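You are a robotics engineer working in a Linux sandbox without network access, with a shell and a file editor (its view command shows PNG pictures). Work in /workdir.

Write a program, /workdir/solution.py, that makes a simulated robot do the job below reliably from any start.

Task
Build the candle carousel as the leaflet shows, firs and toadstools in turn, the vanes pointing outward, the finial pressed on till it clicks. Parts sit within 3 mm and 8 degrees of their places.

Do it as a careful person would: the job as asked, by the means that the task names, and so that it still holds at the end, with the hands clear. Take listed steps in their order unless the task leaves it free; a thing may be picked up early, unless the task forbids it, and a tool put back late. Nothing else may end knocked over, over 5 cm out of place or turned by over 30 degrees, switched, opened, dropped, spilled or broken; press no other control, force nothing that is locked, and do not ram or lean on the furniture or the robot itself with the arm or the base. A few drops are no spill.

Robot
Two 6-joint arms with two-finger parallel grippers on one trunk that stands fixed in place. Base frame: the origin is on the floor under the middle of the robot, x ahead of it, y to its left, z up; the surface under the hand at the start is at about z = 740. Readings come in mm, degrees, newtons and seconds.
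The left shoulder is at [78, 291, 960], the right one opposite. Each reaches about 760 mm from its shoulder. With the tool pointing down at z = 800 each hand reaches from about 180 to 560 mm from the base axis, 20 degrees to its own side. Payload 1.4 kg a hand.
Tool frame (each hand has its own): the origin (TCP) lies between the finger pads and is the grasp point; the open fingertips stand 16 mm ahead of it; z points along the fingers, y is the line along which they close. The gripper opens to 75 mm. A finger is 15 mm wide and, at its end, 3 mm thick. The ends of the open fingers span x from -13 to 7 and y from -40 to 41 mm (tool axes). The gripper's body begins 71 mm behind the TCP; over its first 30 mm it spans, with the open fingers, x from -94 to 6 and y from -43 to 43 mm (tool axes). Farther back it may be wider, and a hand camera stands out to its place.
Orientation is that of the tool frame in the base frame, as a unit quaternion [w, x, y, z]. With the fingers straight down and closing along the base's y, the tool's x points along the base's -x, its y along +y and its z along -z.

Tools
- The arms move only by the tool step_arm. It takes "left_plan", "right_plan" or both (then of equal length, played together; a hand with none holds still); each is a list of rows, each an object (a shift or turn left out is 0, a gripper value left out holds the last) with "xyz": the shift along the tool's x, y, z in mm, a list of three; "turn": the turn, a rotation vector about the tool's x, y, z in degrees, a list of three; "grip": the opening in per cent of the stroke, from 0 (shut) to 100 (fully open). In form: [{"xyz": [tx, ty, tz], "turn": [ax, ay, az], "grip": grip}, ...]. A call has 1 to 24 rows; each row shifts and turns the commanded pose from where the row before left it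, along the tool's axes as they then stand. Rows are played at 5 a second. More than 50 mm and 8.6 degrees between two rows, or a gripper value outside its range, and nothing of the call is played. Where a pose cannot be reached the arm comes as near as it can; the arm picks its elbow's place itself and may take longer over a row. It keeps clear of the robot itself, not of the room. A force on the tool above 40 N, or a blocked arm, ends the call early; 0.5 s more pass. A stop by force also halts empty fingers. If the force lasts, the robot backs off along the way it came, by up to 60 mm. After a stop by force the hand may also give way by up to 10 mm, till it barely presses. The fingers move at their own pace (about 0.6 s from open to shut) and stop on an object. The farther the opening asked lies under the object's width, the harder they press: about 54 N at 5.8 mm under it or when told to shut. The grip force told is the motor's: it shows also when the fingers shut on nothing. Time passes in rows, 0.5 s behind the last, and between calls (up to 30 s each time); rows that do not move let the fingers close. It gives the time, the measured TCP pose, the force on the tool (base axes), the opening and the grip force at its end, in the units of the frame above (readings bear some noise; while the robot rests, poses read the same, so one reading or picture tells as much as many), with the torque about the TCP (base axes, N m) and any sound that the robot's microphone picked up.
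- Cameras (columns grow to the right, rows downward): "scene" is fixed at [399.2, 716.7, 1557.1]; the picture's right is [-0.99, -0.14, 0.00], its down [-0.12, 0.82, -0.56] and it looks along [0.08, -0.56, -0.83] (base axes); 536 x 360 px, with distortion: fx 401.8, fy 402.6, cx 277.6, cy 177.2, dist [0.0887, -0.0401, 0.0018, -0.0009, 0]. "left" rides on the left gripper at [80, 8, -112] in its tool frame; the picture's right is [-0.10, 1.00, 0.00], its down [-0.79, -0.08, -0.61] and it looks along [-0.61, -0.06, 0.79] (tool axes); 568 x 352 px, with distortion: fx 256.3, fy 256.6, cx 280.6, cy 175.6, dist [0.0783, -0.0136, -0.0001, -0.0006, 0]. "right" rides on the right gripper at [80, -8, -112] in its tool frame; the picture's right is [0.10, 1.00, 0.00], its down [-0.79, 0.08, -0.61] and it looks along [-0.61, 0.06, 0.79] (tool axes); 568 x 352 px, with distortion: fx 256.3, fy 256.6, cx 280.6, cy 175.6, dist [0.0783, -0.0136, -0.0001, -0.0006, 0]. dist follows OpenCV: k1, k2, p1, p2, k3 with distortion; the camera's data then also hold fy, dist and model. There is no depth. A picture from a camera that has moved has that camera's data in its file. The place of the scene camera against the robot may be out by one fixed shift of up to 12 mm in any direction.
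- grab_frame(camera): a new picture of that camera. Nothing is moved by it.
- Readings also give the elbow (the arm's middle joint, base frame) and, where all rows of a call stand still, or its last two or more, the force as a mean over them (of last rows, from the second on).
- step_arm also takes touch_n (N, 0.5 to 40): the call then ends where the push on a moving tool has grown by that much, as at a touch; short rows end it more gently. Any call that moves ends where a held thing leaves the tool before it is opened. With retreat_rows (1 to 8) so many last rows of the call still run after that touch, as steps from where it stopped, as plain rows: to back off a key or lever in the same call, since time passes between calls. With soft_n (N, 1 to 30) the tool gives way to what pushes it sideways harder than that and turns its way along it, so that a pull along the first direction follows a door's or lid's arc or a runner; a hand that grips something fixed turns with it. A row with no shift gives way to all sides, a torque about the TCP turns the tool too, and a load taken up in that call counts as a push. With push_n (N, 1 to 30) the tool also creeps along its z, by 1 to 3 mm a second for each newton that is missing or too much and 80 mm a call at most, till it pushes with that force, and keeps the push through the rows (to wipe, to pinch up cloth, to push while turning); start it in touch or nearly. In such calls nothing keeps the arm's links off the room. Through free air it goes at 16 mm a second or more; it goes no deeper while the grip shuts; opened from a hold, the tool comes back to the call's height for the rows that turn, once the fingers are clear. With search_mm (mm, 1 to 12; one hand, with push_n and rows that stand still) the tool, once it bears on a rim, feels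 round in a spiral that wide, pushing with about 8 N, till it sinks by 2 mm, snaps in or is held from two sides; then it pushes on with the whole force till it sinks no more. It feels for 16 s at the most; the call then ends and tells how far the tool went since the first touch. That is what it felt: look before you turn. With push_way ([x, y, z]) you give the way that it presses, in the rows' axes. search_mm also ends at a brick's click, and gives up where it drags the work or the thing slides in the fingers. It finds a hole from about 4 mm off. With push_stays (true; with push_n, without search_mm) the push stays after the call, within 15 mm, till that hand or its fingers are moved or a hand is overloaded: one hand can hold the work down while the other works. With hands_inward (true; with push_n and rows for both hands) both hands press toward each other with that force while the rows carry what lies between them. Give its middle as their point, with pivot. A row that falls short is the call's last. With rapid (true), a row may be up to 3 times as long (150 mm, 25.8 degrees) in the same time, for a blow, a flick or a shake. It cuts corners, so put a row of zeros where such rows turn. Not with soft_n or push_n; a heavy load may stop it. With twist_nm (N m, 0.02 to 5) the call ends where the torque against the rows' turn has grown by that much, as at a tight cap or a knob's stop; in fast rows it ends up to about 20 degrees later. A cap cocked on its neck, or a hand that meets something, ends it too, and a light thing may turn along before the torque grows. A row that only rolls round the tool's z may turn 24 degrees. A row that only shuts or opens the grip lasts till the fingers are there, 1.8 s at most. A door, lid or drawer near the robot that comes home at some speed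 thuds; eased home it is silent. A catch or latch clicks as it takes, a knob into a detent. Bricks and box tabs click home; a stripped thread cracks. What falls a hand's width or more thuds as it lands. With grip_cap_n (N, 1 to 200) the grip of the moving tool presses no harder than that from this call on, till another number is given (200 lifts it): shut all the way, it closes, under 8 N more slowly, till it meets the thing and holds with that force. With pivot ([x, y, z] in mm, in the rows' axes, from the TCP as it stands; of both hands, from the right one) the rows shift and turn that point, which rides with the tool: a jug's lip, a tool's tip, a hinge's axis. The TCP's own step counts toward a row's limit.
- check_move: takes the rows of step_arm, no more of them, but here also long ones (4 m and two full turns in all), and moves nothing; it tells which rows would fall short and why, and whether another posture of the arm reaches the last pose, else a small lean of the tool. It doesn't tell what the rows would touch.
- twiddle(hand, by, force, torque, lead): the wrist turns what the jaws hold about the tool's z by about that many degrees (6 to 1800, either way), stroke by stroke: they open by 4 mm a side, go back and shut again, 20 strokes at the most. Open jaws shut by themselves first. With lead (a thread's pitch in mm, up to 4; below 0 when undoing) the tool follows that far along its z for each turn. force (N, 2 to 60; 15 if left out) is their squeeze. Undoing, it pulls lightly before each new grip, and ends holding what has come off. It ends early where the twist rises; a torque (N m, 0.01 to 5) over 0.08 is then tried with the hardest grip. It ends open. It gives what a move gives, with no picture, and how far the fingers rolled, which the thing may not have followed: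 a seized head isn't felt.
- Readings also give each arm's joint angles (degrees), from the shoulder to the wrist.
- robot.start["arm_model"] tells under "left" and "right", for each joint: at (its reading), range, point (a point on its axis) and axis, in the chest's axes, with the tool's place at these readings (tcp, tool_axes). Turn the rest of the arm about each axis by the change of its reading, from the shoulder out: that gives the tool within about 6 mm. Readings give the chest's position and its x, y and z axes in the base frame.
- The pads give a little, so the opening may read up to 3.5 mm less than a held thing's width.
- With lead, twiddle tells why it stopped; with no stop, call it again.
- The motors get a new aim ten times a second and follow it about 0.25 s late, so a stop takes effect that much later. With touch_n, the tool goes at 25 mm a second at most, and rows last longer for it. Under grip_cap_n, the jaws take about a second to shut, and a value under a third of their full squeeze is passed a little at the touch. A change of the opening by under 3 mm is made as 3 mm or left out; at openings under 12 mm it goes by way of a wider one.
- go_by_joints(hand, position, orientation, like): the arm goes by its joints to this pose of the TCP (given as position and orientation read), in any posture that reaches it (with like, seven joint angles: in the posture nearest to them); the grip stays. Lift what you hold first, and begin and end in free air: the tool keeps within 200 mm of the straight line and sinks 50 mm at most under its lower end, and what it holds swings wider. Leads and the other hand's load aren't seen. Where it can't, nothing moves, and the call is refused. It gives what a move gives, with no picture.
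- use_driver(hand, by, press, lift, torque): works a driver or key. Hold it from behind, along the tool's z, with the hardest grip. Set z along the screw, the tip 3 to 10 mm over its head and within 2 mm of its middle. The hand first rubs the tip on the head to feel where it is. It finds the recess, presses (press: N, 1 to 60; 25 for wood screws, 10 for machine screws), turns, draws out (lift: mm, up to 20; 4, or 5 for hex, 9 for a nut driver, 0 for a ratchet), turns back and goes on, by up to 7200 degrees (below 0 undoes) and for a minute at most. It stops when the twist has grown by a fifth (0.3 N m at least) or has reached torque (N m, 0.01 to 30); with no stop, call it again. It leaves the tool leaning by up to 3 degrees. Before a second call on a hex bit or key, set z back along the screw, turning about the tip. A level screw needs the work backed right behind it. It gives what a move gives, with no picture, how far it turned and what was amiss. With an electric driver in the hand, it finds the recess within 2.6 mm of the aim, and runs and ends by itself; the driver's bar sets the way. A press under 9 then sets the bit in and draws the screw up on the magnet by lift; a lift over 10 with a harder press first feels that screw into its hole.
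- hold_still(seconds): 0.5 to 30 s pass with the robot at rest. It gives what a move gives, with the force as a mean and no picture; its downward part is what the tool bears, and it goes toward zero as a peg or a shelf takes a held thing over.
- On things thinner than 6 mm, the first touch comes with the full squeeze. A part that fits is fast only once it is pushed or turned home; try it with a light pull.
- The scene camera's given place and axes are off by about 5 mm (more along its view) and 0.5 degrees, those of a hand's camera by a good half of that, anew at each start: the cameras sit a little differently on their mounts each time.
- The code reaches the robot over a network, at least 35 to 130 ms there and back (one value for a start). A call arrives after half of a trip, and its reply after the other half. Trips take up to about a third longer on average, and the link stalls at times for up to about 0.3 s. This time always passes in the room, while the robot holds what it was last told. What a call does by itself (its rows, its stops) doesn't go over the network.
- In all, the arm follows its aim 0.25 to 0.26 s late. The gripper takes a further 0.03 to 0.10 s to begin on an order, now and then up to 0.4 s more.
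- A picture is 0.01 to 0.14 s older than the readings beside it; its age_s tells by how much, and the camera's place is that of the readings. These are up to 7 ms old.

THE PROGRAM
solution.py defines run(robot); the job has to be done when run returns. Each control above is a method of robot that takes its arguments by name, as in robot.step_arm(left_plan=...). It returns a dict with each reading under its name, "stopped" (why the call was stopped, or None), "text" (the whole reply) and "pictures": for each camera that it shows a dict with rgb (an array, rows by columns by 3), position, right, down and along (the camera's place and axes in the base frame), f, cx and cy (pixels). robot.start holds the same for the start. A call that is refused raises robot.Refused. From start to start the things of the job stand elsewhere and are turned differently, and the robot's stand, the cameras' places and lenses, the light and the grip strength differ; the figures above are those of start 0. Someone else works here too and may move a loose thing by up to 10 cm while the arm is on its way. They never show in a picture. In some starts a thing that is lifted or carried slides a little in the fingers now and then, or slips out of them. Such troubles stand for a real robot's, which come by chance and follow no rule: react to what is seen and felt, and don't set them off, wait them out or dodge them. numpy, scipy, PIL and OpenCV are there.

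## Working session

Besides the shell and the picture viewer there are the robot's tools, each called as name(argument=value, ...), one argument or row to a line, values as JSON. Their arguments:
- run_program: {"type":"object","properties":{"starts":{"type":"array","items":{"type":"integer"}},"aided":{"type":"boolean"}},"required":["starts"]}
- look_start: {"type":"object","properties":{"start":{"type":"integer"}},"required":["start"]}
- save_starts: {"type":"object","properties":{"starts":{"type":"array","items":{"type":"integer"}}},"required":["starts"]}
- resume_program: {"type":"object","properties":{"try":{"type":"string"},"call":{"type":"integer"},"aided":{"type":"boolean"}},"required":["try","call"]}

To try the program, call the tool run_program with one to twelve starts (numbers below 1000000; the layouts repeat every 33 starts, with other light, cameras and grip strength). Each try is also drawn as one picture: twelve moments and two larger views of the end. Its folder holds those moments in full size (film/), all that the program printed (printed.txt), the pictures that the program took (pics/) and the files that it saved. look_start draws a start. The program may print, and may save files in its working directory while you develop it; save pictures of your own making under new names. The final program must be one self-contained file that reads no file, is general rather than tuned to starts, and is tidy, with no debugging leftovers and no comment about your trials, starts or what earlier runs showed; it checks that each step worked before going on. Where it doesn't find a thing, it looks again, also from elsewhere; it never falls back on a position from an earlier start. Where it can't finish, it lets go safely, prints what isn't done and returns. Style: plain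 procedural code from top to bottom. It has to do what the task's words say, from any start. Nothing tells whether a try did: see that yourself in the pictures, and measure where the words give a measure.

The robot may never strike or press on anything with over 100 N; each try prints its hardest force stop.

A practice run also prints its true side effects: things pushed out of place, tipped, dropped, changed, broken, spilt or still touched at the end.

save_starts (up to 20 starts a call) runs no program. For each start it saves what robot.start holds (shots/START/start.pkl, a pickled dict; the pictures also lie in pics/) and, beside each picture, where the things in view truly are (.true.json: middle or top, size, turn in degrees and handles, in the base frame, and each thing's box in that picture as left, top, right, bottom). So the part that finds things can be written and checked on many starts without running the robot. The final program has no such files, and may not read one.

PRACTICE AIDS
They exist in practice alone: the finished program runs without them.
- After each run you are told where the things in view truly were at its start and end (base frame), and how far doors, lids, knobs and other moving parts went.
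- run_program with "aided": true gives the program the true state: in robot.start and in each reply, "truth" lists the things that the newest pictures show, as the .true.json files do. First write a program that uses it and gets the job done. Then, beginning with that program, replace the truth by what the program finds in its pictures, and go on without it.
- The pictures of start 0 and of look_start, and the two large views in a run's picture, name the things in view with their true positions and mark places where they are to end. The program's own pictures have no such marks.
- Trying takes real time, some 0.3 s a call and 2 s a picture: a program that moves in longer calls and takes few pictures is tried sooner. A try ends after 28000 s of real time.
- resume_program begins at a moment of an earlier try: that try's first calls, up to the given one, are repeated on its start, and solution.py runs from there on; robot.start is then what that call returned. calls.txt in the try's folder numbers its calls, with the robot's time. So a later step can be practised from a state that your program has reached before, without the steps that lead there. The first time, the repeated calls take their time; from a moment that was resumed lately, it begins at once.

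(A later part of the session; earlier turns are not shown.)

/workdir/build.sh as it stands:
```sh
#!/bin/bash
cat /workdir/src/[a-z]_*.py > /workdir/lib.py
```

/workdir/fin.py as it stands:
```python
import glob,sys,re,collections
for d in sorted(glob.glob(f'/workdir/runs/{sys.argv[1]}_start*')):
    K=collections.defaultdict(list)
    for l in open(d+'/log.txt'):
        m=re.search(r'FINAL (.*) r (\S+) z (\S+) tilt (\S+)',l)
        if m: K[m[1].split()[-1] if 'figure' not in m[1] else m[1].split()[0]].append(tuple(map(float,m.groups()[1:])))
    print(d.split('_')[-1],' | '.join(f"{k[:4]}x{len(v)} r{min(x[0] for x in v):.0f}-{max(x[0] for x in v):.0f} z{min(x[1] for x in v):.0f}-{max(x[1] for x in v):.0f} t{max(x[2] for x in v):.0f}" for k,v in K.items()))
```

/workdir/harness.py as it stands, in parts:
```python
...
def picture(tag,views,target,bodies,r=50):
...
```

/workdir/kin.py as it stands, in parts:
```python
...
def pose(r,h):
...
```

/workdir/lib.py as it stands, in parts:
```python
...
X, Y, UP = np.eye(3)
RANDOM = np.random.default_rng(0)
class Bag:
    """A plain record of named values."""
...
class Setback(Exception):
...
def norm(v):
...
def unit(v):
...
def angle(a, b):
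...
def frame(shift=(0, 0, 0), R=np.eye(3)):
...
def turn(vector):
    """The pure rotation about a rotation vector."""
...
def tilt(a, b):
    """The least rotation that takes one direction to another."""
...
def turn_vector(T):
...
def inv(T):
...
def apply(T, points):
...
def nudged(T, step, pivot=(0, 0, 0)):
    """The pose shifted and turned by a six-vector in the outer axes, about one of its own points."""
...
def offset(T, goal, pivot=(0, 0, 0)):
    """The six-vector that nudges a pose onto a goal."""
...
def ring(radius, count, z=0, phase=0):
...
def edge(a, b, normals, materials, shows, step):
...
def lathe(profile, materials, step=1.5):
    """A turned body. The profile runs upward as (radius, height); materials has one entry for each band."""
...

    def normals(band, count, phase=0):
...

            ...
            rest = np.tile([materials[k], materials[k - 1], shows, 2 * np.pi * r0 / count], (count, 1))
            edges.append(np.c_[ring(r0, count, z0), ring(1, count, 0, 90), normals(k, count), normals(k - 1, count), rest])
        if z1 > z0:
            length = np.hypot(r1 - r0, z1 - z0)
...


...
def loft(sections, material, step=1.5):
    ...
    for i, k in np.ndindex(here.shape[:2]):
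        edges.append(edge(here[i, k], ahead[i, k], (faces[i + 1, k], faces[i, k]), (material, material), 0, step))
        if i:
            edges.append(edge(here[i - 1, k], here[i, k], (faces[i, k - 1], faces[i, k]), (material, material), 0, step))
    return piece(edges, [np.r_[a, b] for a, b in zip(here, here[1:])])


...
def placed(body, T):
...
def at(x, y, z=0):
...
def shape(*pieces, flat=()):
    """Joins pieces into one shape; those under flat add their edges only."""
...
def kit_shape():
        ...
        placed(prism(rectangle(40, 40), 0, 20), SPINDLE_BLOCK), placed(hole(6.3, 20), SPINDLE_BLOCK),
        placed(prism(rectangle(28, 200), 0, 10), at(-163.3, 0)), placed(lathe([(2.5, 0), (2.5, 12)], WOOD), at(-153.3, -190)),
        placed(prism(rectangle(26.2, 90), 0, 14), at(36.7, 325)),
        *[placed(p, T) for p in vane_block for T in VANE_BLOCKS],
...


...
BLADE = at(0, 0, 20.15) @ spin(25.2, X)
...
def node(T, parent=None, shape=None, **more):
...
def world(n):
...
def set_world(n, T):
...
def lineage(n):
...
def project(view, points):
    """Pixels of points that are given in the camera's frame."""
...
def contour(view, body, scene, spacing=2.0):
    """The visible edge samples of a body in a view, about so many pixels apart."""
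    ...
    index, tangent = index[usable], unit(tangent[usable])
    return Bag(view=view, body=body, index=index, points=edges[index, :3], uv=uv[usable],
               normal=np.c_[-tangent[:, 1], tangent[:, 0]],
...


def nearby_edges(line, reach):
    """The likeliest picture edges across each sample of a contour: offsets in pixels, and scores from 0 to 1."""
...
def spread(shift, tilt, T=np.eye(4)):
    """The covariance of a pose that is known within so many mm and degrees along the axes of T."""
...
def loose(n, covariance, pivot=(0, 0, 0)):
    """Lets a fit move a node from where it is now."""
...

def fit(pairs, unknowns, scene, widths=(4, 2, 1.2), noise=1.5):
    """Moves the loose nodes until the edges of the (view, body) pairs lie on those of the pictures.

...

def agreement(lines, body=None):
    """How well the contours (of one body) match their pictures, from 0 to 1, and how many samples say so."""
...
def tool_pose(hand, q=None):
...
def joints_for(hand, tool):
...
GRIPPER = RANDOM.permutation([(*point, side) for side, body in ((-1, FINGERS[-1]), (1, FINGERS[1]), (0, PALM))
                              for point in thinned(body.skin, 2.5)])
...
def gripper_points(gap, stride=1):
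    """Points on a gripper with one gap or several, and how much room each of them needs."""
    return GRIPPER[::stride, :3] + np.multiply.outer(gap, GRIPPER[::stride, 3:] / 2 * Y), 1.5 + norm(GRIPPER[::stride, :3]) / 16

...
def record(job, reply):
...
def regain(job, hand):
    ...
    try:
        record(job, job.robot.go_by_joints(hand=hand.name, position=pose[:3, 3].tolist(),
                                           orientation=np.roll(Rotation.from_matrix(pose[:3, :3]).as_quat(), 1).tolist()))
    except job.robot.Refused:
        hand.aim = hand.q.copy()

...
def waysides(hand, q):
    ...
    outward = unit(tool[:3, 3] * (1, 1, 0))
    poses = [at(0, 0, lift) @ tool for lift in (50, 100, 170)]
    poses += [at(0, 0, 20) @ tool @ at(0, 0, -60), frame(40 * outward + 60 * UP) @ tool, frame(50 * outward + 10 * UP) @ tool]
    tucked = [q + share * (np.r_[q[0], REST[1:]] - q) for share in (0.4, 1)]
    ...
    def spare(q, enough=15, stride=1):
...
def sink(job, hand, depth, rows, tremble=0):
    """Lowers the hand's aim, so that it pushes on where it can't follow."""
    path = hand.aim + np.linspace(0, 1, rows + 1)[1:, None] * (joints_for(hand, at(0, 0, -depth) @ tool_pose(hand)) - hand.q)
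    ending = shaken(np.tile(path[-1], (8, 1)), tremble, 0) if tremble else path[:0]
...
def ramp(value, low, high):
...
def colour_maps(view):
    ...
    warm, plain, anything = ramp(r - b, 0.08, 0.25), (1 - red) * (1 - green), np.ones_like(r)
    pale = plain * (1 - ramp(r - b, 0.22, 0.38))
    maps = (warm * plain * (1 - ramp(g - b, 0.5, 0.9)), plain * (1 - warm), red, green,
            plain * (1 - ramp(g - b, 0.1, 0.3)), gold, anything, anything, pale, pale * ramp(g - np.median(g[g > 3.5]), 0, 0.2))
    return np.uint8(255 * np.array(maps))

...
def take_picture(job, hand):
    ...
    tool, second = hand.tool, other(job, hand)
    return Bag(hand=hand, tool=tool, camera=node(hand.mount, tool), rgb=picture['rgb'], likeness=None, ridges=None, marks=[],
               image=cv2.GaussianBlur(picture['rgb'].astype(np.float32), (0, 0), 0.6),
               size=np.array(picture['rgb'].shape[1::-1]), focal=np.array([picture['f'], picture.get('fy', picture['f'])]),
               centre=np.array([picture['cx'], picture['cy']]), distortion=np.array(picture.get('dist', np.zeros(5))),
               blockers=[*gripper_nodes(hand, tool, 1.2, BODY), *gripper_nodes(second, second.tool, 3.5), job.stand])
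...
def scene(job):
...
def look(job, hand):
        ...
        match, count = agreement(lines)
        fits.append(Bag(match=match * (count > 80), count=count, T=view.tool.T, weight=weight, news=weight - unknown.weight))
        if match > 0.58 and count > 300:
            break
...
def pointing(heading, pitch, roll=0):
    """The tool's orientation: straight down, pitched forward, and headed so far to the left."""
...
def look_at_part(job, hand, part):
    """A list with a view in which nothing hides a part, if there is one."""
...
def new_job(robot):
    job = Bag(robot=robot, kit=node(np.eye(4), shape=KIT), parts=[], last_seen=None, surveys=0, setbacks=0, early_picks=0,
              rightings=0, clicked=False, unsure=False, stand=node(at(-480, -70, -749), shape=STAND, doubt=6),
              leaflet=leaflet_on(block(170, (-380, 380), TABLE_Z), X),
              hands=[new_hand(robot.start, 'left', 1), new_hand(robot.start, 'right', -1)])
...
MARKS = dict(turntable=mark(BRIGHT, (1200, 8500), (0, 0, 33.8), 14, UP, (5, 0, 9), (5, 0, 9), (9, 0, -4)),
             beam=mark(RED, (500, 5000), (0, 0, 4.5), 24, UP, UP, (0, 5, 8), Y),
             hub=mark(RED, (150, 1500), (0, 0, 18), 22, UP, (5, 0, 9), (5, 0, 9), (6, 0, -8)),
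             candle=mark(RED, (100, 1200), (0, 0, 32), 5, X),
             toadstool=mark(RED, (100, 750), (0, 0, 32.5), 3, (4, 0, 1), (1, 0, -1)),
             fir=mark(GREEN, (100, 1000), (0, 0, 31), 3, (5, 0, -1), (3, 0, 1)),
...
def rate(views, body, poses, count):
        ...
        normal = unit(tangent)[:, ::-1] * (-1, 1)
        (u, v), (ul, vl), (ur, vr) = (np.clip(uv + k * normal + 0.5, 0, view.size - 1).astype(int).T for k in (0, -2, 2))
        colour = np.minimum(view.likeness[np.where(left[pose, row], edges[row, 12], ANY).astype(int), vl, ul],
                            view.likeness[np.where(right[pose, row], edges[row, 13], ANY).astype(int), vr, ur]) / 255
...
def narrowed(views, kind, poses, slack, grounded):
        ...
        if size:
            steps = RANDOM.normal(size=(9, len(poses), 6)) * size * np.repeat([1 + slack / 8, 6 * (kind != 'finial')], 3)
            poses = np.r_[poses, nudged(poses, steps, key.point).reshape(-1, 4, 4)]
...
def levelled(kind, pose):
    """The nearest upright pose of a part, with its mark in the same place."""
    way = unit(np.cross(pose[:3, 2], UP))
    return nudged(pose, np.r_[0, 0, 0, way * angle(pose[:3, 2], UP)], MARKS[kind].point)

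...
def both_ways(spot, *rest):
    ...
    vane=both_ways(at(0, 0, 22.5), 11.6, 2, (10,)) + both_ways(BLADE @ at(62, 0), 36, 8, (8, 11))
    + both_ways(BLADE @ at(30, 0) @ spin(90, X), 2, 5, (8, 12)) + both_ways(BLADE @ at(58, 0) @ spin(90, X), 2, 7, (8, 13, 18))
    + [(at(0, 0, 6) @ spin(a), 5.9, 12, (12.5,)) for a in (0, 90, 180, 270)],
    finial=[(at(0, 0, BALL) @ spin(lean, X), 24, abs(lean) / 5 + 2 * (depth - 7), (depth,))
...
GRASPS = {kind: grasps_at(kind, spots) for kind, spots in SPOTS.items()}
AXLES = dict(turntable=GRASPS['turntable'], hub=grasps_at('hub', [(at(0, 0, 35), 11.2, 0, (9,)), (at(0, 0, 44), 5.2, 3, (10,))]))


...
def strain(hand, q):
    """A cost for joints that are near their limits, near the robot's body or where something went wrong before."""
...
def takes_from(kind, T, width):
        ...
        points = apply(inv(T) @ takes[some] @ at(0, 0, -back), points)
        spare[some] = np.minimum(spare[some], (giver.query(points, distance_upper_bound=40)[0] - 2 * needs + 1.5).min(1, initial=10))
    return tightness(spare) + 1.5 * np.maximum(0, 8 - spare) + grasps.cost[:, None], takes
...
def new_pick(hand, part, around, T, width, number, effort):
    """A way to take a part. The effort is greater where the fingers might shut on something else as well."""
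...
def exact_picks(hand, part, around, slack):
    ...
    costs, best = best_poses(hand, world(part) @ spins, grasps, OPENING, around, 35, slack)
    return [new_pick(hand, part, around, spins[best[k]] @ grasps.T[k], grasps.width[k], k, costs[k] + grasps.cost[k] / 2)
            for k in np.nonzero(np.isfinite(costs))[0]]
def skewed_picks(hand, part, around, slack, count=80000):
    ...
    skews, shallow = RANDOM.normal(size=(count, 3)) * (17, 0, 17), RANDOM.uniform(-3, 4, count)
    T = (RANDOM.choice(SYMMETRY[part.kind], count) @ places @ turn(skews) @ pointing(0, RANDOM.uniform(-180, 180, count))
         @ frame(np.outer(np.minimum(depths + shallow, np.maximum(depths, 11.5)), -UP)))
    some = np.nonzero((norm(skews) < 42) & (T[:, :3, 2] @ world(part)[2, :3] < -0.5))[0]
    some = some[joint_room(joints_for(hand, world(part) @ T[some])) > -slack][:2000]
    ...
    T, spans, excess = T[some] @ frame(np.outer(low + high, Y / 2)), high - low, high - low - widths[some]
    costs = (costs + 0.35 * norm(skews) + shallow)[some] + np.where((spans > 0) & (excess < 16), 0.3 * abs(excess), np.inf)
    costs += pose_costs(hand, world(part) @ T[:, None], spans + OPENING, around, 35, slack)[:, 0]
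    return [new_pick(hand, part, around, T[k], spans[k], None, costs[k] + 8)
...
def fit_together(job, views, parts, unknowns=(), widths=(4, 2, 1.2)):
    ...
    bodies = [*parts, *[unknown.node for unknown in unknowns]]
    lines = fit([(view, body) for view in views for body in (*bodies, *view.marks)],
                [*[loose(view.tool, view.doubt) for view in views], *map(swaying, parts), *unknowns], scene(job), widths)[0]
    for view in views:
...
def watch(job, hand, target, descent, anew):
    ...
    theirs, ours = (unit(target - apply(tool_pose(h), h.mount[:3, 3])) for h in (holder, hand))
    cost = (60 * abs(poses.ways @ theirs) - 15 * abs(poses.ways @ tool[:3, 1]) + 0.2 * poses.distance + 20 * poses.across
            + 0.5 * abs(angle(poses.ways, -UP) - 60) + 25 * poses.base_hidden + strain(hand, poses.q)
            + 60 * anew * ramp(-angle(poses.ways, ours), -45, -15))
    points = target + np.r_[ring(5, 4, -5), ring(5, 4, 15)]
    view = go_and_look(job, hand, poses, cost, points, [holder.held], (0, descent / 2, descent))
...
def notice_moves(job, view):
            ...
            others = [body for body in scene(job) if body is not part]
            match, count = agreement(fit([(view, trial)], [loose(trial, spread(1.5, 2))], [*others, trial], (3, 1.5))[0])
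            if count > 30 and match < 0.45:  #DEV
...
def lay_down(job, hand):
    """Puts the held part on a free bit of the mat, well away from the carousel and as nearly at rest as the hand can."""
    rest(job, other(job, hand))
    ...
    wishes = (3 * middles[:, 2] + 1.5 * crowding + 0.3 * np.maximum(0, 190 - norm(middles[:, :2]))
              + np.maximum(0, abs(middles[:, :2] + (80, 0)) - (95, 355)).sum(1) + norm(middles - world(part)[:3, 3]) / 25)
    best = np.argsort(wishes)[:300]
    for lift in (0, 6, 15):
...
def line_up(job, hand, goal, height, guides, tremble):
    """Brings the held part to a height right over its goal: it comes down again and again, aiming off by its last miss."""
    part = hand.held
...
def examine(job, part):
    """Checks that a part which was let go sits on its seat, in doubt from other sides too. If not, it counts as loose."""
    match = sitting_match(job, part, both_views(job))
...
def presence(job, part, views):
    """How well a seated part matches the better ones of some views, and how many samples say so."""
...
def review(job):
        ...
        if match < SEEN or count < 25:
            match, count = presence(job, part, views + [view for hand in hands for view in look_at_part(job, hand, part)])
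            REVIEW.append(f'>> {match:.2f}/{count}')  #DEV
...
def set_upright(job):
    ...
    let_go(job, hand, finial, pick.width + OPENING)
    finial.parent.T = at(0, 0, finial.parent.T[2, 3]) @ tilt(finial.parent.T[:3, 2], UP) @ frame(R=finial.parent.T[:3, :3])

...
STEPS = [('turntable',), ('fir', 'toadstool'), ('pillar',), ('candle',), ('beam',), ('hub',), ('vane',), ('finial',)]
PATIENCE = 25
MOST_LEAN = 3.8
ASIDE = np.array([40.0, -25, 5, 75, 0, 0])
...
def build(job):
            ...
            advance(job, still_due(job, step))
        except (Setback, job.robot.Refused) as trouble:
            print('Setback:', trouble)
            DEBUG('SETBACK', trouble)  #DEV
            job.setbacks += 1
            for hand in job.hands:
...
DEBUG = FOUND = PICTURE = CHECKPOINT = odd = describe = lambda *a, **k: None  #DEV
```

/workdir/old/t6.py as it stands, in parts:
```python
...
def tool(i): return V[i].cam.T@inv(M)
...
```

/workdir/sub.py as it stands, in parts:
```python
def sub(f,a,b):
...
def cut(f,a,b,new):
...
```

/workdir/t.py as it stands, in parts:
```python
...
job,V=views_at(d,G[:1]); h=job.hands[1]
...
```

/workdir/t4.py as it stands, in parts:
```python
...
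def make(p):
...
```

```bash
cd /workdir && export OMP_NUM_THREADS=1 OPENBLAS_NUM_THREADS=1 && cp -r src old/src_036 && cat > e.py <<'E'
from sub import *
sub('a_base',"np.c_[ring(r0, count, z0), ring(1, count, 0, 90), normals(k, count), normals(k - 1, count), rest])","np.c_[ring(r0, count, z0), ring(1, count, 0, 90), normals(k, count), normals(k - 1, count),\n                               rest])")
sub('a_base',"""        edges.append(edge(here[i, k], ahead[i, k], (faces[i + 1, k], faces[i, k]), (material, material), 0, step))""","""        edges.append(edge(here[i, k], ahead[i, k], (faces[i + 1, k], faces[i, k]), [material] * 2, 0, step))""")
sub('a_base',"(faces[i, k - 1], faces[i, k]), (material, material), 0, step))","(faces[i, k - 1], faces[i, k]), [material] * 2, 0, step))")
sub('b_models',"at(-163.3, 0)), placed(lathe(","at(-163.3, 0)),\n        placed(lathe(")
sub('e_move',"    return GRIPPER[::stride, :3] + np.multiply.outer(gap, GRIPPER[::stride, 3:] / 2 * Y), 1.5 + norm(GRIPPER[::stride, :3]) / 16","    points, sides = GRIPPER[::stride, :3], GRIPPER[::stride, 3:]\n    return points + np.multiply.outer(gap, sides / 2 * Y), 1.5 + norm(points) / 16")
cut('e_move',"    try:\n        record(job, job.robot.go_by_joints","    except job.robot.Refused:\n        hand.aim = hand.q.copy()","""    x, y, z, w = Rotation.from_matrix(pose[:3, :3]).as_quat().tolist()
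    try:
        record(job, job.robot.go_by_joints(hand=hand.name, position=pose[:3, 3].tolist(), orientation=[w, x, y, z]))
""")
sub('e_move',"""    poses = [at(0, 0, lift) @ tool for lift in (50, 100, 170)]
    poses += [at(0, 0, 20) @ tool @ at(0, 0, -60), frame(40 * outward + 60 * UP) @ tool, frame(50 * outward + 10 * UP) @ tool]""",
"""    poses = [at(0, 0, lift) @ tool for lift in (50, 100, 170)] + [at(0, 0, 20) @ tool @ at(0, 0, -60)]
    poses += [frame(40 * outward + 60 * UP) @ tool, frame(50 * outward + 10 * UP) @ tool]""")
sub('e_move',"    path = hand.aim + np.linspace(0, 1, rows + 1)[1:, None] * (joints_for(hand, at(0, 0, -depth) @ tool_pose(hand)) - hand.q)",
"    change = joints_for(hand, at(0, 0, -depth) @ tool_pose(hand)) - hand.q\n    path = hand.aim + np.linspace(0, 1, rows + 1)[1:, None] * change")
cut('f_look',"    pale = plain","    return np.uint8(255","""    wood, white = warm * plain * (1 - ramp(g - b, 0.5, 0.9)), plain * (1 - ramp(g - b, 0.1, 0.3))
    pale = plain * (1 - ramp(r - b, 0.22, 0.38))
    bright = pale * ramp(g - np.median(g[g > 3.5]), 0, 0.2)
    maps = (wood, plain * (1 - warm), red, green, white, gold, anything, anything, pale, bright)
""")
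cut('f_look',"    return Bag(hand=hand, tool=tool, camera=node","               centre=np.array","""    return Bag(hand=hand, tool=tool, camera=node(hand.mount, tool), likeness=None, ridges=None, marks=[],
               rgb=picture['rgb'], image=cv2.GaussianBlur(picture['rgb'].astype(np.float32), (0, 0), 0.6),
               size=np.array(picture['rgb'].shape[1::-1]),
               focal=np.array([picture['f'], picture.get('fy', picture['f'])]),
""")
sub('f_look',"T=view.tool.T, weight=weight, news=weight - unknown.weight))","T=view.tool.T, weight=weight,\n                        news=weight - unknown.weight))")
sub('f_look',"""surveys=0, setbacks=0, early_picks=0,
              rightings=0, clicked=False, unsure=False, stand=node(""","""clicked=False, unsure=False,
              surveys=0, setbacks=0, early_picks=0, rightings=0, stand=node(""")
sub('g_find',"(u, v), (ul, vl), (ur, vr) = (np.clip(uv + k * normal + 0.5, 0, view.size - 1).astype(int).T for k in (0, -2, 2))","(u, v), (ul, vl), (ur, vr) = (np.clip(uv + k * normal + 0.5, 0, view.size - 1).astype(int).T\n                                      for k in (0, -2, 2))")
sub('g_find',"            steps = RANDOM.normal(size=(9, len(poses), 6)) * size * np.repeat([1 + slack / 8, 6 * (kind != 'finial')], 3)","            spreads = size * np.repeat([1 + slack / 8, 6 * (kind != 'finial')], 3)\n            steps = RANDOM.normal(size=(9, len(poses), 6)) * spreads")
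sub('h_plan',"2, 5, (8, 12)) + both_ways(BLADE @ at(58, 0)","2, 5, (8, 12))\n    + both_ways(BLADE @ at(58, 0)")
sub('h_plan',"AXLES = dict(turntable=GRASPS['turntable'], hub=","AXLES = dict(turntable=GRASPS['turntable'],\n             hub=")
sub('h_plan',"        spare[some] = np.minimum(spare[some], (giver.query(points, distance_upper_bound=40)[0] - 2 * needs + 1.5).min(1, initial=10))","        distances = giver.query(points, distance_upper_bound=40)[0]\n        spare[some] = np.minimum(spare[some], (distances - 2 * needs + 1.5).min(1, initial=10))")
sub('h_plan',"""    return [new_pick(hand, part, around, spins[best[k]] @ grasps.T[k], grasps.width[k], k, costs[k] + grasps.cost[k] / 2)""","""    costs += grasps.cost / 2
    return [new_pick(hand, part, around, spins[best[k]] @ grasps.T[k], grasps.width[k], k, costs[k])""")
sub('h_plan',"""@ turn(skews) @ pointing(0, RANDOM.uniform(-180, 180, count))
""","""@ turn(skews)
         @ pointing(0, RANDOM.uniform(-180, 180, count))
""")
sub('h_plan',"    costs = (costs + 0.35 * norm(skews) + shallow)[some] + np.where(","    costs = (costs + 0.35 * norm(skews) + shallow)[some]\n    costs += np.where(")
sub('i_track',"""    lines = fit([(view, body) for view in views for body in (*bodies, *view.marks)],
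                [*[loose(view.tool, view.doubt) for view in views], *map(swaying, parts), *unknowns], scene(job), widths)[0]""",
"""    unknowns = [*[loose(view.tool, view.doubt) for view in views], *map(swaying, parts), *unknowns]
    lines = fit([(view, body) for view in views for body in (*bodies, *view.marks)], unknowns, scene(job), widths)[0]""")
cut('i_track',"    cost = (60 * abs(poses.ways @ theirs)","    points = target + np.r_[ring(5","""    cost = (60 * abs(poses.ways @ theirs) - 15 * abs(poses.ways @ tool[:3, 1]) + 0.2 * poses.distance
            + 20 * poses.across + 0.5 * abs(angle(poses.ways, -UP) - 60) + 25 * poses.base_hidden
            + strain(hand, poses.q) + 60 * anew * ramp(-angle(poses.ways, ours), -45, -15))
""")
sub('i_track',"            match, count = agreement(fit([(view, trial)], [loose(trial, spread(1.5, 2))], [*others, trial], (3, 1.5))[0])","            lines = fit([(view, trial)], [loose(trial, spread(1.5, 2))], [*others, trial], (3, 1.5))[0]\n            match, count = agreement(lines)")
sub('j_steps',"Puts the held part on a free bit of the mat, well away from the carousel and as nearly at rest as the hand can.","Puts the held part on a free bit of the mat, away from the carousel and as nearly at rest as the hand can.")
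sub('j_steps',".sum(1) + norm(middles - world(part)[:3, 3]) / 25)",".sum(1)\n              + norm(middles - world(part)[:3, 3]) / 25)")
sub('j_steps',"Brings the held part to a height right over its goal: it comes down again and again, aiming off by its last miss.","Brings the held part to a height right over its goal, again and again, aiming off by its last miss.")
sub('j_steps',"Checks that a part which was let go sits on its seat, in doubt from other sides too. If not, it counts as loose.","Checks that a part which was let go is on its seat, in doubt from all sides. If not, it counts as loose.")
sub('j_steps',"            match, count = presence(job, part, views + [view for hand in hands for view in look_at_part(job, hand, part)])","            nearer = [view for hand in hands for view in look_at_part(job, hand, part)]\n            match, count = presence(job, part, views + nearer)")
sub('j_steps',"    finial.parent.T = at(0, 0, finial.parent.T[2, 3]) @ tilt(finial.parent.T[:3, 2], UP) @ frame(R=finial.parent.T[:3, :3])","    hub = finial.parent\n    hub.T = at(0, 0, hub.T[2, 3]) @ tilt(hub.T[:3, 2], UP) @ frame(R=hub.T[:3, :3])")
sub('c_vision',"body=body, index=index, points=","body=body, points=")
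cut('c_vision',"def fit(pairs","def agreement",'''def pull_of(line, sigma, slots, pivots):
    """The weight and the pull that a contour's nearby picture edges put on the loose nodes. Notes its match."""
    camera, places = world(line.view.camera), apply(world(line.body), line.points)
    seen = apply(inv(camera), places)
    misses = line.offsets - ((project(line.view, seen) - line.uv) * line.normal).sum(1)[:, None]
    odds = line.scores * np.exp(-0.5 * (misses / sigma) ** 2)
    line.match = odds.max(1)
    odds /= odds.sum(1, keepdims=True) + 0.15
    trust = odds.sum(1) / (1.5 * max(1, 0.7 * sigma)) ** 2
    miss = (odds * misses).sum(1) / (odds.sum(1) + 1e-9)
    gain = line.normal * line.view.focal / seen[:, 2:]
    way = np.c_[gain, -(gain * seen[:, :2]).sum(1) / seen[:, 2]] @ camera[:3, :3].T
    slopes, moving = np.zeros((len(places), 6 * len(slots))), lineage(line.body)
    for key in (set(moving) ^ set(lineage(line.view.camera))) & set(slots):
        slope = np.c_[way, np.radians(np.cross(places - pivots[key], way))]
        slopes[:, slots[key]] = slope if key in moving else -slope
    return slopes.T * trust @ slopes, slopes.T * trust @ miss


def fit(pairs, unknowns, scene, widths=(4, 2, 1.2)):
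    """Moves the loose nodes until the edges of the (view, body) pairs lie on those of the pictures.

    The widths say how many pixels off the edges may be in each round. Returns the contours, each with how well
    its samples match, and the weight matrix of the result.
    """
    unknowns = list({id(u.node): u for u in unknowns}.values())
    slots = {id(u.node): slice(6 * k, 6 * k + 6) for k, u in enumerate(unknowns)}
    size = 6 * len(unknowns)
    for width in widths:
        lines = [contour(view, body, scene, 2 if width < 2.5 else 3) for view, body in pairs]
        lines = [line for line in lines if len(line.uv) > 2]
        for line in lines:
            line.offsets, line.scores = nearby_edges(line, int(np.ceil(2 * width + 1)))
        for sigma in width * np.array([1, 1, 0.8, 0.65]):
            weight, pull = np.zeros((size, size)), np.zeros(size)
            pivots = {id(u.node): apply(world(u.node), u.pivot) for u in unknowns}
            for u in unknowns:
                slot = slots[id(u.node)]
                weight[slot, slot] = u.weight
                pull[slot] = u.weight @ offset(world(u.node), world(node(u.prior, u.node.parent)), u.pivot)
            for line in lines:
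                more_weight, more_pull = pull_of(line, sigma, slots, pivots)
                weight, pull = weight + more_weight, pull + more_pull
            step = np.linalg.solve(weight, pull) if size else pull
            for u in sorted(unknowns, key=lambda u: -len(lineage(u.node))):
                set_world(u.node, nudged(world(u.node), step[slots[id(u.node)]], u.pivot))
    return lines, weight


''')
sub('g_find',"""    way = unit(np.cross(pose[:3, 2], UP))
    return nudged(pose, np.r_[0, 0, 0, way * angle(pose[:3, 2], UP)], MARKS[kind].point)""","""    return nudged(pose, np.r_[0, 0, 0, turn_vector(tilt(pose[:3, 2], UP))], MARKS[kind].point)""")
E
grep -n "noise" src/*.py | grep -v c_vision; python3 e.py; python3 make.py; awk 'length>120' final.py; python3 t.py | sed 's/[()]//g' | cut -c1-100 | tail -3
```

```text
2873 lines; 0 over 120
unused top: [] twice: set()
shape UNDEFINED {'flat'}
node UNDEFINED {'more'}
unread fields: set()
. 991 look right [0.61, 1081] [-0.4 -1.4 0.7 0.1 0. -0.2]
. 993 look right [0.79, 513] [-0.7 -0.2 -0.8 -0.1 -0.1 0.1]
. 995 look right [0.85, 330] [-0.1 1.5 0.2 -0.1 0.1 0.1]
```

```bash
cd /workdir && export OMP_NUM_THREADS=1 OPENBLAS_NUM_THREADS=1 && cat > e.py <<'E'
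from sub import *
sub('k_run',"""        except (Setback, job.robot.Refused) as trouble:
            print('Setback:', trouble)
            DEBUG('SETBACK', trouble)  #DEV
""","""        except (*TROUBLES, job.robot.Refused) as trouble:
            print('Setback:', trouble)
            DEBUG('SETBACK', trouble, '' if isinstance(trouble, Setback) else 'CRASH ' + __import__('traceback').format_exc())  #DEV
""")
sub('k_run',"        except (Setback, job.robot.Refused) as trouble:","        except (*TROUBLES, job.robot.Refused) as trouble:")
sub('k_run',"PATIENCE = 25\n","TROUBLES = (Setback, ValueError, IndexError)  # the last two: a fit or a search had nothing to go on\nPATIENCE = 25\n")
E
python3 e.py; python3 make.py
```

```text
2874 lines; 0 over 120
unused top: [] twice: set()
shape UNDEFINED {'flat'}
node UNDEFINED {'more'}
unread fields: set()
```

run_program(
  starts=[225,226,228,230,232,233,247],
  aided=true,
)

```text
start 225: the program ran to its end; ended at 2447 s after 1257 calls; force stops 0; side effects: none; picture: runs/037_start225/film.png
truly, at the start (base frame, mm): spindle turntable middle [474.0, 266.0, 824.0], turned -90.0 degrees; fir figure middle [523.0, 453.0, 776.0], turned 171.0 degrees; toadstool figure middle [328.0, 385.0, 769.0], turned -105.0 degrees; fir figure middle [413.0, 379.0, 776.0], turned 94.0 degrees; toadstool figure middle [234.0, -15.0, 769.0], turned -104.0 degrees; turned pillar middle [474.0, 419.0, 810.0], turned -90.0 degrees; turned pillar middle [474.0, 363.0, 810.0], turned -90.0 degrees; top beam middle [289.0, 331.0, 753.0], turned -90.0 degrees; small candle middle [274.0, 141.0, 780.0], turned -90.0 degrees; small candle middle [274.0, 91.0, 780.0], turned -90.0 degrees; small candle middle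 [274.0, 41.0, 780.0], turned -90.0 degrees; small candle middle [274.0, -9.0, 780.0], turned -90.0 degrees; fan hub middle [257.0, -123.0, 773.0], turned -59.0 degrees; fan vane middle [374.0, -134.0, 764.0], turned -90.0 degrees; fan vane middle [440.0, -134.0, 764.0], turned -90.0 degrees; fan vane middle [600.0, -99.0, 750.0], turned -65.0 degrees
truly, at the end (base frame, mm): spindle turntable middle [438.0, 66.0, 832.0], turned -124.0 degrees; toadstool figure middle [470.0, 73.0, 803.0], turned -146.0 degrees; fir figure middle [432.0, 99.0, 811.0], turned 18.0 degrees; toadstool figure middle [406.0, 60.0, 804.0], turned -169.0 degrees; turned pillar middle [437.0, -2.0, 814.0], turned -99.0 degrees; turned pillar middle [437.0, 134.0, 814.0], turned -130.0 degrees; top beam middle [437.0, 66.0, 866.0], turned 90.0 degrees; small candle middle [383.0, 120.0, 798.0], turned -112.0 degrees; small candle middle [491.0, 12.0, 798.0], turned -110.0 degrees; small candle middle [491.0, 120.0, 798.0], turned -59.0 degrees; small candle middle [384.0, 12.0, 798.0], turned -59.0 degrees; fan hub middle [438.0, 67.0, 911.0], turned -17.0 degrees; fan vane middle [392.0, 24.0, 912.0], turned -137.0 degrees; fan vane middle [452.0, 6.0, 912.0], turned -77.0 degrees; fan vane middle [484.0, 110.0, 911.0], turned 43.0 degrees; fan vane middle [378.0, 85.0, 911.0], turned 163.0 degrees
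Setback: the fingers did not close well on the finial
The carousel is built.

start 226: the program ran to its end; ended at 2417 s after 1274 calls; force stops 0; side effects: none; picture: runs/037_start226/film.png
truly, at the start (base frame, mm): spindle turntable middle [658.0, 341.0, 815.0], turned 111.0 degrees; fir figure middle [615.0, 475.0, 767.0], turned 95.0 degrees; toadstool figure middle [505.0, 315.0, 769.0], turned -106.0 degrees; fir figure middle [523.0, 362.0, 776.0], turned 19.0 degrees; toadstool figure middle [332.0, 254.0, 769.0], turned -37.0 degrees; turned pillar middle [574.0, 419.0, 810.0], turned -90.0 degrees; turned pillar middle [574.0, 363.0, 810.0], turned -90.0 degrees; top beam middle [387.0, 401.0, 753.0], turned 53.0 degrees; small candle middle [374.0, 141.0, 780.0], turned -90.0 degrees; small candle middle [374.0, 91.0, 780.0], turned -90.0 degrees; small candle middle [374.0, 41.0, 780.0], turned -90.0 degrees; small candle middle [374.0, -9.0, 780.0], turned -90.0 degrees; fan hub middle [345.0, -97.0, 773.0], turned 2.0 degrees; fan vane middle [458.0, -149.0, 759.0], turned -155.0 degrees; fan vane middle [540.0, -134.0, 764.0], turned -90.0 degrees; fan vane middle [664.0, -98.0, 751.0], turned 47.0 degrees
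truly, at the end (base frame, mm): spindle turntable middle [538.0, 67.0, 832.0], turned -15.0 degrees; fir figure middle [509.0, 50.0, 811.0], turned 110.0 degrees; toadstool figure middle [521.0, 95.0, 803.0], turned -178.0 degrees; fir figure middle [566.0, 83.0, 811.0], turned -72.0 degrees; turned pillar middle [538.0, 134.0, 814.0], turned -120.0 degrees; turned pillar middle [538.0, -2.0, 814.0], turned -100.0 degrees; top beam middle [538.0, 67.0, 866.0], turned 90.0 degrees; small candle middle [484.0, 120.0, 798.0], turned -80.0 degrees; small candle middle [592.0, 13.0, 798.0], turned -60.0 degrees; small candle middle [591.0, 120.0, 798.0], turned -71.0 degrees; small candle middle [484.0, 13.0, 798.0], turned -89.0 degrees; fan hub middle [537.0, 66.0, 911.0], turned -92.0 degrees; fan vane middle [592.0, 96.0, 914.0], turned 28.0 degrees; fan vane middle [484.0, 99.0, 911.0], turned 148.0 degrees; fan vane middle [535.0, 3.0, 910.0], turned -92.0 degrees; fan vane middle [539.0, 129.0, 913.0], turned 88.0 degrees
Setback: the right hand does not get round the beam
Setback: the right hand does not get round the beam
Setback: the beam has slid, or its seat has turned away
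The carousel is built.

start 228: the program ran to its end; ended at 2322 s after 1212 calls; force stops 0; side effects: none; picture: runs/037_start228/film.png
truly, at the start (base frame, mm): spindle turntable middle [567.0, 302.0, 824.0], turned -101.0 degrees; fir figure middle [541.0, 537.0, 767.0], turned -98.0 degrees; toadstool figure middle [390.0, 424.0, 769.0], turned 158.0 degrees; fir figure middle [424.0, 354.0, 779.0], turned -90.0 degrees; toadstool figure middle [283.0, 354.0, 769.0], turned 169.0 degrees; turned pillar middle [524.0, 469.0, 810.0], turned -90.0 degrees; turned pillar middle [524.0, 413.0, 810.0], turned -90.0 degrees; top beam middle [339.0, 381.0, 753.0], turned -90.0 degrees; small candle middle [324.0, 191.0, 780.0], turned -90.0 degrees; small candle middle [324.0, 141.0, 780.0], turned -90.0 degrees; small candle middle [324.0, 91.0, 780.0], turned -90.0 degrees; small candle middle [324.0, 41.0, 780.0], turned -90.0 degrees; fan hub middle [334.0, -74.0, 773.0], turned -90.0 degrees; fan vane middle [424.0, -84.0, 764.0], turned -90.0 degrees; fan vane middle [490.0, -84.0, 764.0], turned -90.0 degrees; fan vane middle [565.0, -12.0, 759.0], turned 11.0 degrees
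truly, at the end (base frame, mm): spindle turntable middle [487.0, 116.0, 832.0], turned -142.0 degrees; fir figure middle [483.0, 84.0, 811.0], turned -41.0 degrees; toadstool figure middle [455.0, 120.0, 803.0], turned 106.0 degrees; fir figure middle [491.0, 149.0, 811.0], turned -2.0 degrees; toadstool figure middle [520.0, 112.0, 804.0], turned -171.0 degrees; turned pillar middle [488.0, 48.0, 814.0], turned -100.0 degrees; turned pillar middle [488.0, 184.0, 814.0], turned -121.0 degrees; top beam middle [487.0, 116.0, 866.0], turned 90.0 degrees; small candle middle [541.0, 63.0, 798.0], turned -58.0 degrees; small candle middle [541.0, 170.0, 798.0], turned -80.0 degrees; small candle middle [434.0, 63.0, 798.0], turned -101.0 degrees; small candle middle [434.0, 170.0, 798.0], turned -91.0 degrees; fan hub middle [486.0, 116.0, 911.0], turned -62.0 degrees; fan vane middle [516.0, 61.0, 911.0], turned -62.0 degrees; fan vane middle [453.0, 63.0, 911.0], turned -122.0 degrees; fan vane middle [423.0, 118.0, 911.0], turned 178.0 degrees
The carousel is built.

start 230: the program ran to its end; ended at 2913 s after 1435 calls; force stops 0; side effects: none; picture: runs/037_start230/film.png
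truly, at the start (base frame, mm): spindle turntable middle [687.0, 380.0, 811.0], turned -176.0 degrees; fir figure middle [526.0, 398.0, 776.0], turned -152.0 degrees; toadstool figure middle [483.0, 258.0, 769.0], turned -103.0 degrees; fir figure middle [661.0, 290.0, 776.0], turned 99.0 degrees; toadstool figure middle [354.0, 86.0, 750.0], turned 96.0 degrees; turned pillar middle [624.0, 369.0, 810.0], turned -90.0 degrees; turned pillar middle [624.0, 313.0, 810.0], turned -90.0 degrees; top beam middle [412.0, 232.0, 753.0], turned -70.0 degrees; small candle middle [424.0, 91.0, 780.0], turned -90.0 degrees; small candle middle [424.0, 41.0, 780.0], turned -90.0 degrees; small candle middle [424.0, -9.0, 780.0], turned -90.0 degrees; small candle middle [424.0, -59.0, 780.0], turned -90.0 degrees; fan hub middle [397.0, -162.0, 773.0], turned -8.0 degrees; fan vane middle [509.0, -162.0, 761.0], turned 27.0 degrees; fan vane middle [590.0, -184.0, 764.0], turned -90.0 degrees; fan vane middle [681.0, -188.0, 753.0], turned -31.0 degrees
truly, at the end (base frame, mm): spindle turntable middle [587.0, 16.0, 832.0], turned 4.0 degrees; fir figure middle [612.0, -5.0, 811.0], turned 29.0 degrees; toadstool figure middle [608.0, 41.0, 803.0], turned 107.0 degrees; fir figure middle [562.0, 38.0, 811.0], turned -32.0 degrees; toadstool figure middle [565.0, -9.0, 804.0], turned -80.0 degrees; turned pillar middle [587.0, -52.0, 814.0], turned -109.0 degrees; turned pillar middle [587.0, 84.0, 814.0], turned -100.0 degrees; top beam middle [587.0, 16.0, 866.0], turned -90.0 degrees; small candle middle [641.0, 69.0, 798.0], turned -130.0 degrees; small candle middle [533.0, 70.0, 798.0], turned -89.0 degrees; small candle middle [533.0, -37.0, 798.0], turned -99.0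 degrees; small candle middle [641.0, -38.0, 798.0], turned -50.0 degrees; fan hub middle [587.0, 16.0, 911.0], turned -140.0 degrees; fan vane middle [598.0, -46.0, 912.0], turned -80.0 degrees; fan vane middle [576.0, 78.0, 911.0], turned 100.0 degrees; fan vane middle [539.0, -24.0, 912.0], turned -140.0 degrees
Setback: it is not to be seen how the vane sits in the hand
Setback: the right hand does not get round the vane
Setback: the right camera cannot see the place of the vane
The carousel is built.

start 232: the program ran to its end; ended at 2394 s after 1271 calls; force stops 0; side effects: none; picture: runs/037_start232/film.png
truly, at the start (base frame, mm): spindle turntable middle [640.0, 201.0, 824.0], turned 153.0 degrees; fir figure middle [532.0, 383.0, 776.0], turned 39.0 degrees; toadstool figure middle [445.0, 295.0, 769.0], turned -173.0 degrees; fir figure middle [439.0, 227.0, 776.0], turned -123.0 degrees; toadstool figure middle [343.0, 240.0, 769.0], turned 91.0 degrees; turned pillar middle [574.0, 369.0, 810.0], turned -90.0 degrees; turned pillar middle [574.0, 313.0, 810.0], turned -90.0 degrees; top beam middle [389.0, 281.0, 753.0], turned -90.0 degrees; small candle middle [374.0, 91.0, 780.0], turned -90.0 degrees; small candle middle [374.0, 41.0, 780.0], turned -90.0 degrees; small candle middle [374.0, -9.0, 780.0], turned -90.0 degrees; small candle middle [374.0, -59.0, 780.0], turned -90.0 degrees; fan hub middle [305.0, -150.0, 766.0], turned 152.0 degrees; fan vane middle [474.0, -184.0, 764.0], turned -90.0 degrees; fan vane middle [540.0, -184.0, 764.0], turned -90.0 degrees; fan vane middle [663.0, -152.0, 750.0], turned 64.0 degrees
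truly, at the end (base frame, mm): spindle turntable middle [537.0, 16.0, 832.0], turned 135.0 degrees; fir figure middle [570.0, 16.0, 811.0], turned -33.0 degrees; toadstool figure middle [538.0, 49.0, 803.0], turned 151.0 degrees; fir figure middle [505.0, 16.0, 811.0], turned -129.0 degrees; toadstool figure middle [537.0, -17.0, 804.0], turned 64.0 degrees; turned pillar middle [538.0, -52.0, 814.0], turned -110.0 degrees; turned pillar middle [538.0, 84.0, 814.0], turned -110.0 degrees; top beam middle [538.0, 16.0, 867.0], turned -90.0 degrees; small candle middle [484.0, 70.0, 798.0], turned -101.0 degrees; small candle middle [591.0, 70.0, 798.0], turned -139.0 degrees; small candle middle [484.0, -38.0, 798.0], turned -97.0 degrees; fan hub middle [537.0, 17.0, 911.0], turned -153.0 degrees; fan vane middle [481.0, -12.0, 911.0], turned -153.0 degrees; fan vane middle [534.0, -46.0, 912.0], turned -93.0 degrees; fan vane middle [540.0, 80.0, 911.0], turned 87.0 degrees; fan vane middle [484.0, 51.0, 911.0], turned 147.0 degrees
Setback: the vane is not where it was
The carousel is built.

start 233: the program ran to its end; ended at 2479 s after 1233 calls; force stops 0; side effects: none; picture: runs/037_start233/film.png
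truly, at the start (base frame, mm): spindle turntable middle [476.0, 369.0, 824.0], turned -7.0 degrees; fir figure middle [295.0, 536.0, 776.0], turned -72.0 degrees; toadstool figure middle [277.0, 463.0, 769.0], turned 26.0 degrees; fir figure middle [350.0, 458.0, 776.0], turned 134.0 degrees; toadstool figure middle [197.0, 517.0, 769.0], turned -25.0 degrees; turned pillar middle [424.0, 519.0, 810.0], turned -90.0 degrees; turned pillar middle [424.0, 463.0, 810.0], turned -90.0 degrees; top beam middle [264.0, 577.0, 749.0], turned -2.0 degrees; small candle middle [224.0, 241.0, 780.0], turned -90.0 degrees; small candle middle [224.0, 191.0, 780.0], turned -90.0 degrees; small candle middle [224.0, 141.0, 780.0], turned -90.0 degrees; small candle middle [224.0, 91.0, 780.0], turned -90.0 degrees; fan hub middle [227.0, 14.0, 773.0], turned -113.0 degrees; fan vane middle [324.0, -34.0, 764.0], turned -90.0 degrees; fan vane middle [390.0, -34.0, 764.0], turned -90.0 degrees; fan vane middle [456.0, -34.0, 764.0], turned -90.0 degrees
truly, at the end (base frame, mm): spindle turntable middle [388.0, 166.0, 832.0], turned -28.0 degrees; fir figure middle [378.0, 197.0, 811.0], turned -26.0 degrees; toadstool figure middle [356.0, 156.0, 804.0], turned -35.0 degrees; fir figure middle [397.0, 135.0, 811.0], turned 21.0 degrees; turned pillar middle [388.0, 98.0, 814.0], turned -121.0 degrees; turned pillar middle [388.0, 234.0, 814.0], turned -161.0 degrees; top beam middle [388.0, 166.0, 866.0], turned -90.0 degrees; small candle middle [334.0, 113.0, 798.0], turned -140.0 degrees; small candle middle [441.0, 112.0, 798.0], turned -110.0 degrees; small candle middle [441.0, 220.0, 798.0], turned -81.0 degrees; small candle middle [334.0, 220.0, 798.0], turned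 -138.0 degrees; fan hub middle [388.0, 166.0, 911.0], turned 37.0 degrees; fan vane middle [338.0, 128.0, 912.0], turned -143.0 degrees; fan vane middle [438.0, 204.0, 911.0], turned 37.0 degrees; fan vane middle [396.0, 103.0, 911.0], turned -83.0 degrees; fan vane middle [330.0, 190.0, 912.0], turned 157.0 degrees
Setback: the right camera cannot see the place of the pillar
Setback: the left hand does not get round the beam
Setback: the left hand does not get round the beam
Setback: the left hand did not get to its goal
Setback: the beam is not in the left hand
Setback: the left hand does not get round the vane
Setback: the vane is not where it was
The carousel is built.

start 247: the program ran to its end; ended at 3596 s after 1839 calls; force stops 0; side effects: none; picture: runs/037_start247/film.png
truly, at the start (base frame, mm): spindle turntable middle [574.0, 166.0, 824.0], turned -90.0 degrees; fir figure middle [431.0, 311.0, 776.0], turned 154.0 degrees; toadstool figure middle [523.0, 241.0, 769.0], turned 176.0 degrees; fir figure middle [374.0, 345.0, 776.0], turned -80.0 degrees; toadstool figure middle [664.0, 218.0, 760.0], turned 118.0 degrees; turned pillar middle [574.0, 319.0, 810.0], turned -90.0 degrees; turned pillar middle [574.0, 263.0, 810.0], turned -90.0 degrees; top beam middle [367.0, 251.0, 753.0], turned -8.0 degrees; small candle middle [374.0, 41.0, 780.0], turned -90.0 degrees; small candle middle [374.0, -9.0, 780.0], turned -90.0 degrees; small candle middle [374.0, -59.0, 780.0], turned -90.0 degrees; small candle middle [374.0, -109.0, 780.0], turned -90.0 degrees; fan hub middle [355.0, -205.0, 773.0], turned 145.0 degrees; fan vane middle [335.0, -74.0, 759.0], turned -98.0 degrees; fan vane middle [480.0, -251.0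, 759.0], turned -176.0 degrees; fan vane middle [669.0, -234.0, 755.0], turned -81.0 degrees
truly, at the end (base frame, mm): spindle turntable middle [538.0, -35.0, 832.0], turned 169.0 degrees; fir figure middle [520.0, -7.0, 811.0], turned 78.0 degrees; toadstool figure middle [565.0, -16.0, 804.0], turned 72.0 degrees; fir figure middle [557.0, -62.0, 811.0], turned 170.0 degrees; toadstool figure middle [511.0, -53.0, 803.0], turned 102.0 degrees; turned pillar middle [538.0, 34.0, 814.0], turned -121.0 degrees; turned pillar middle [538.0, -103.0, 814.0], turned -101.0 degrees; top beam middle [539.0, -35.0, 866.0], turned -90.0 degrees; small candle middle [592.0, 20.0, 798.0], turned -123.0 degrees; small candle middle [485.0, 19.0, 798.0], turned -89.0 degrees; small candle middle [485.0, -88.0, 798.0], turned -79.0 degrees; small candle middle [592.0, -88.0, 798.0], turned -102.0 degrees; fan hub middle [537.0, -35.0, 911.0], turned -37.0 degrees; fan vane middle [588.0, -72.0, 913.0], turned -37.0 degrees; fan vane middle [530.0, -97.0, 912.0], turned -97.0 degrees; fan vane middle [487.0, 3.0, 910.0], turned 143.0 degrees
Setback: the left hand does not get round the finial
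Setback: the finial does not go home
Setback: the finial does not go home
Setback: the finial does not go home
Setback: the finial does not go home
Setback: the finial does not go home
The carousel is built.
```

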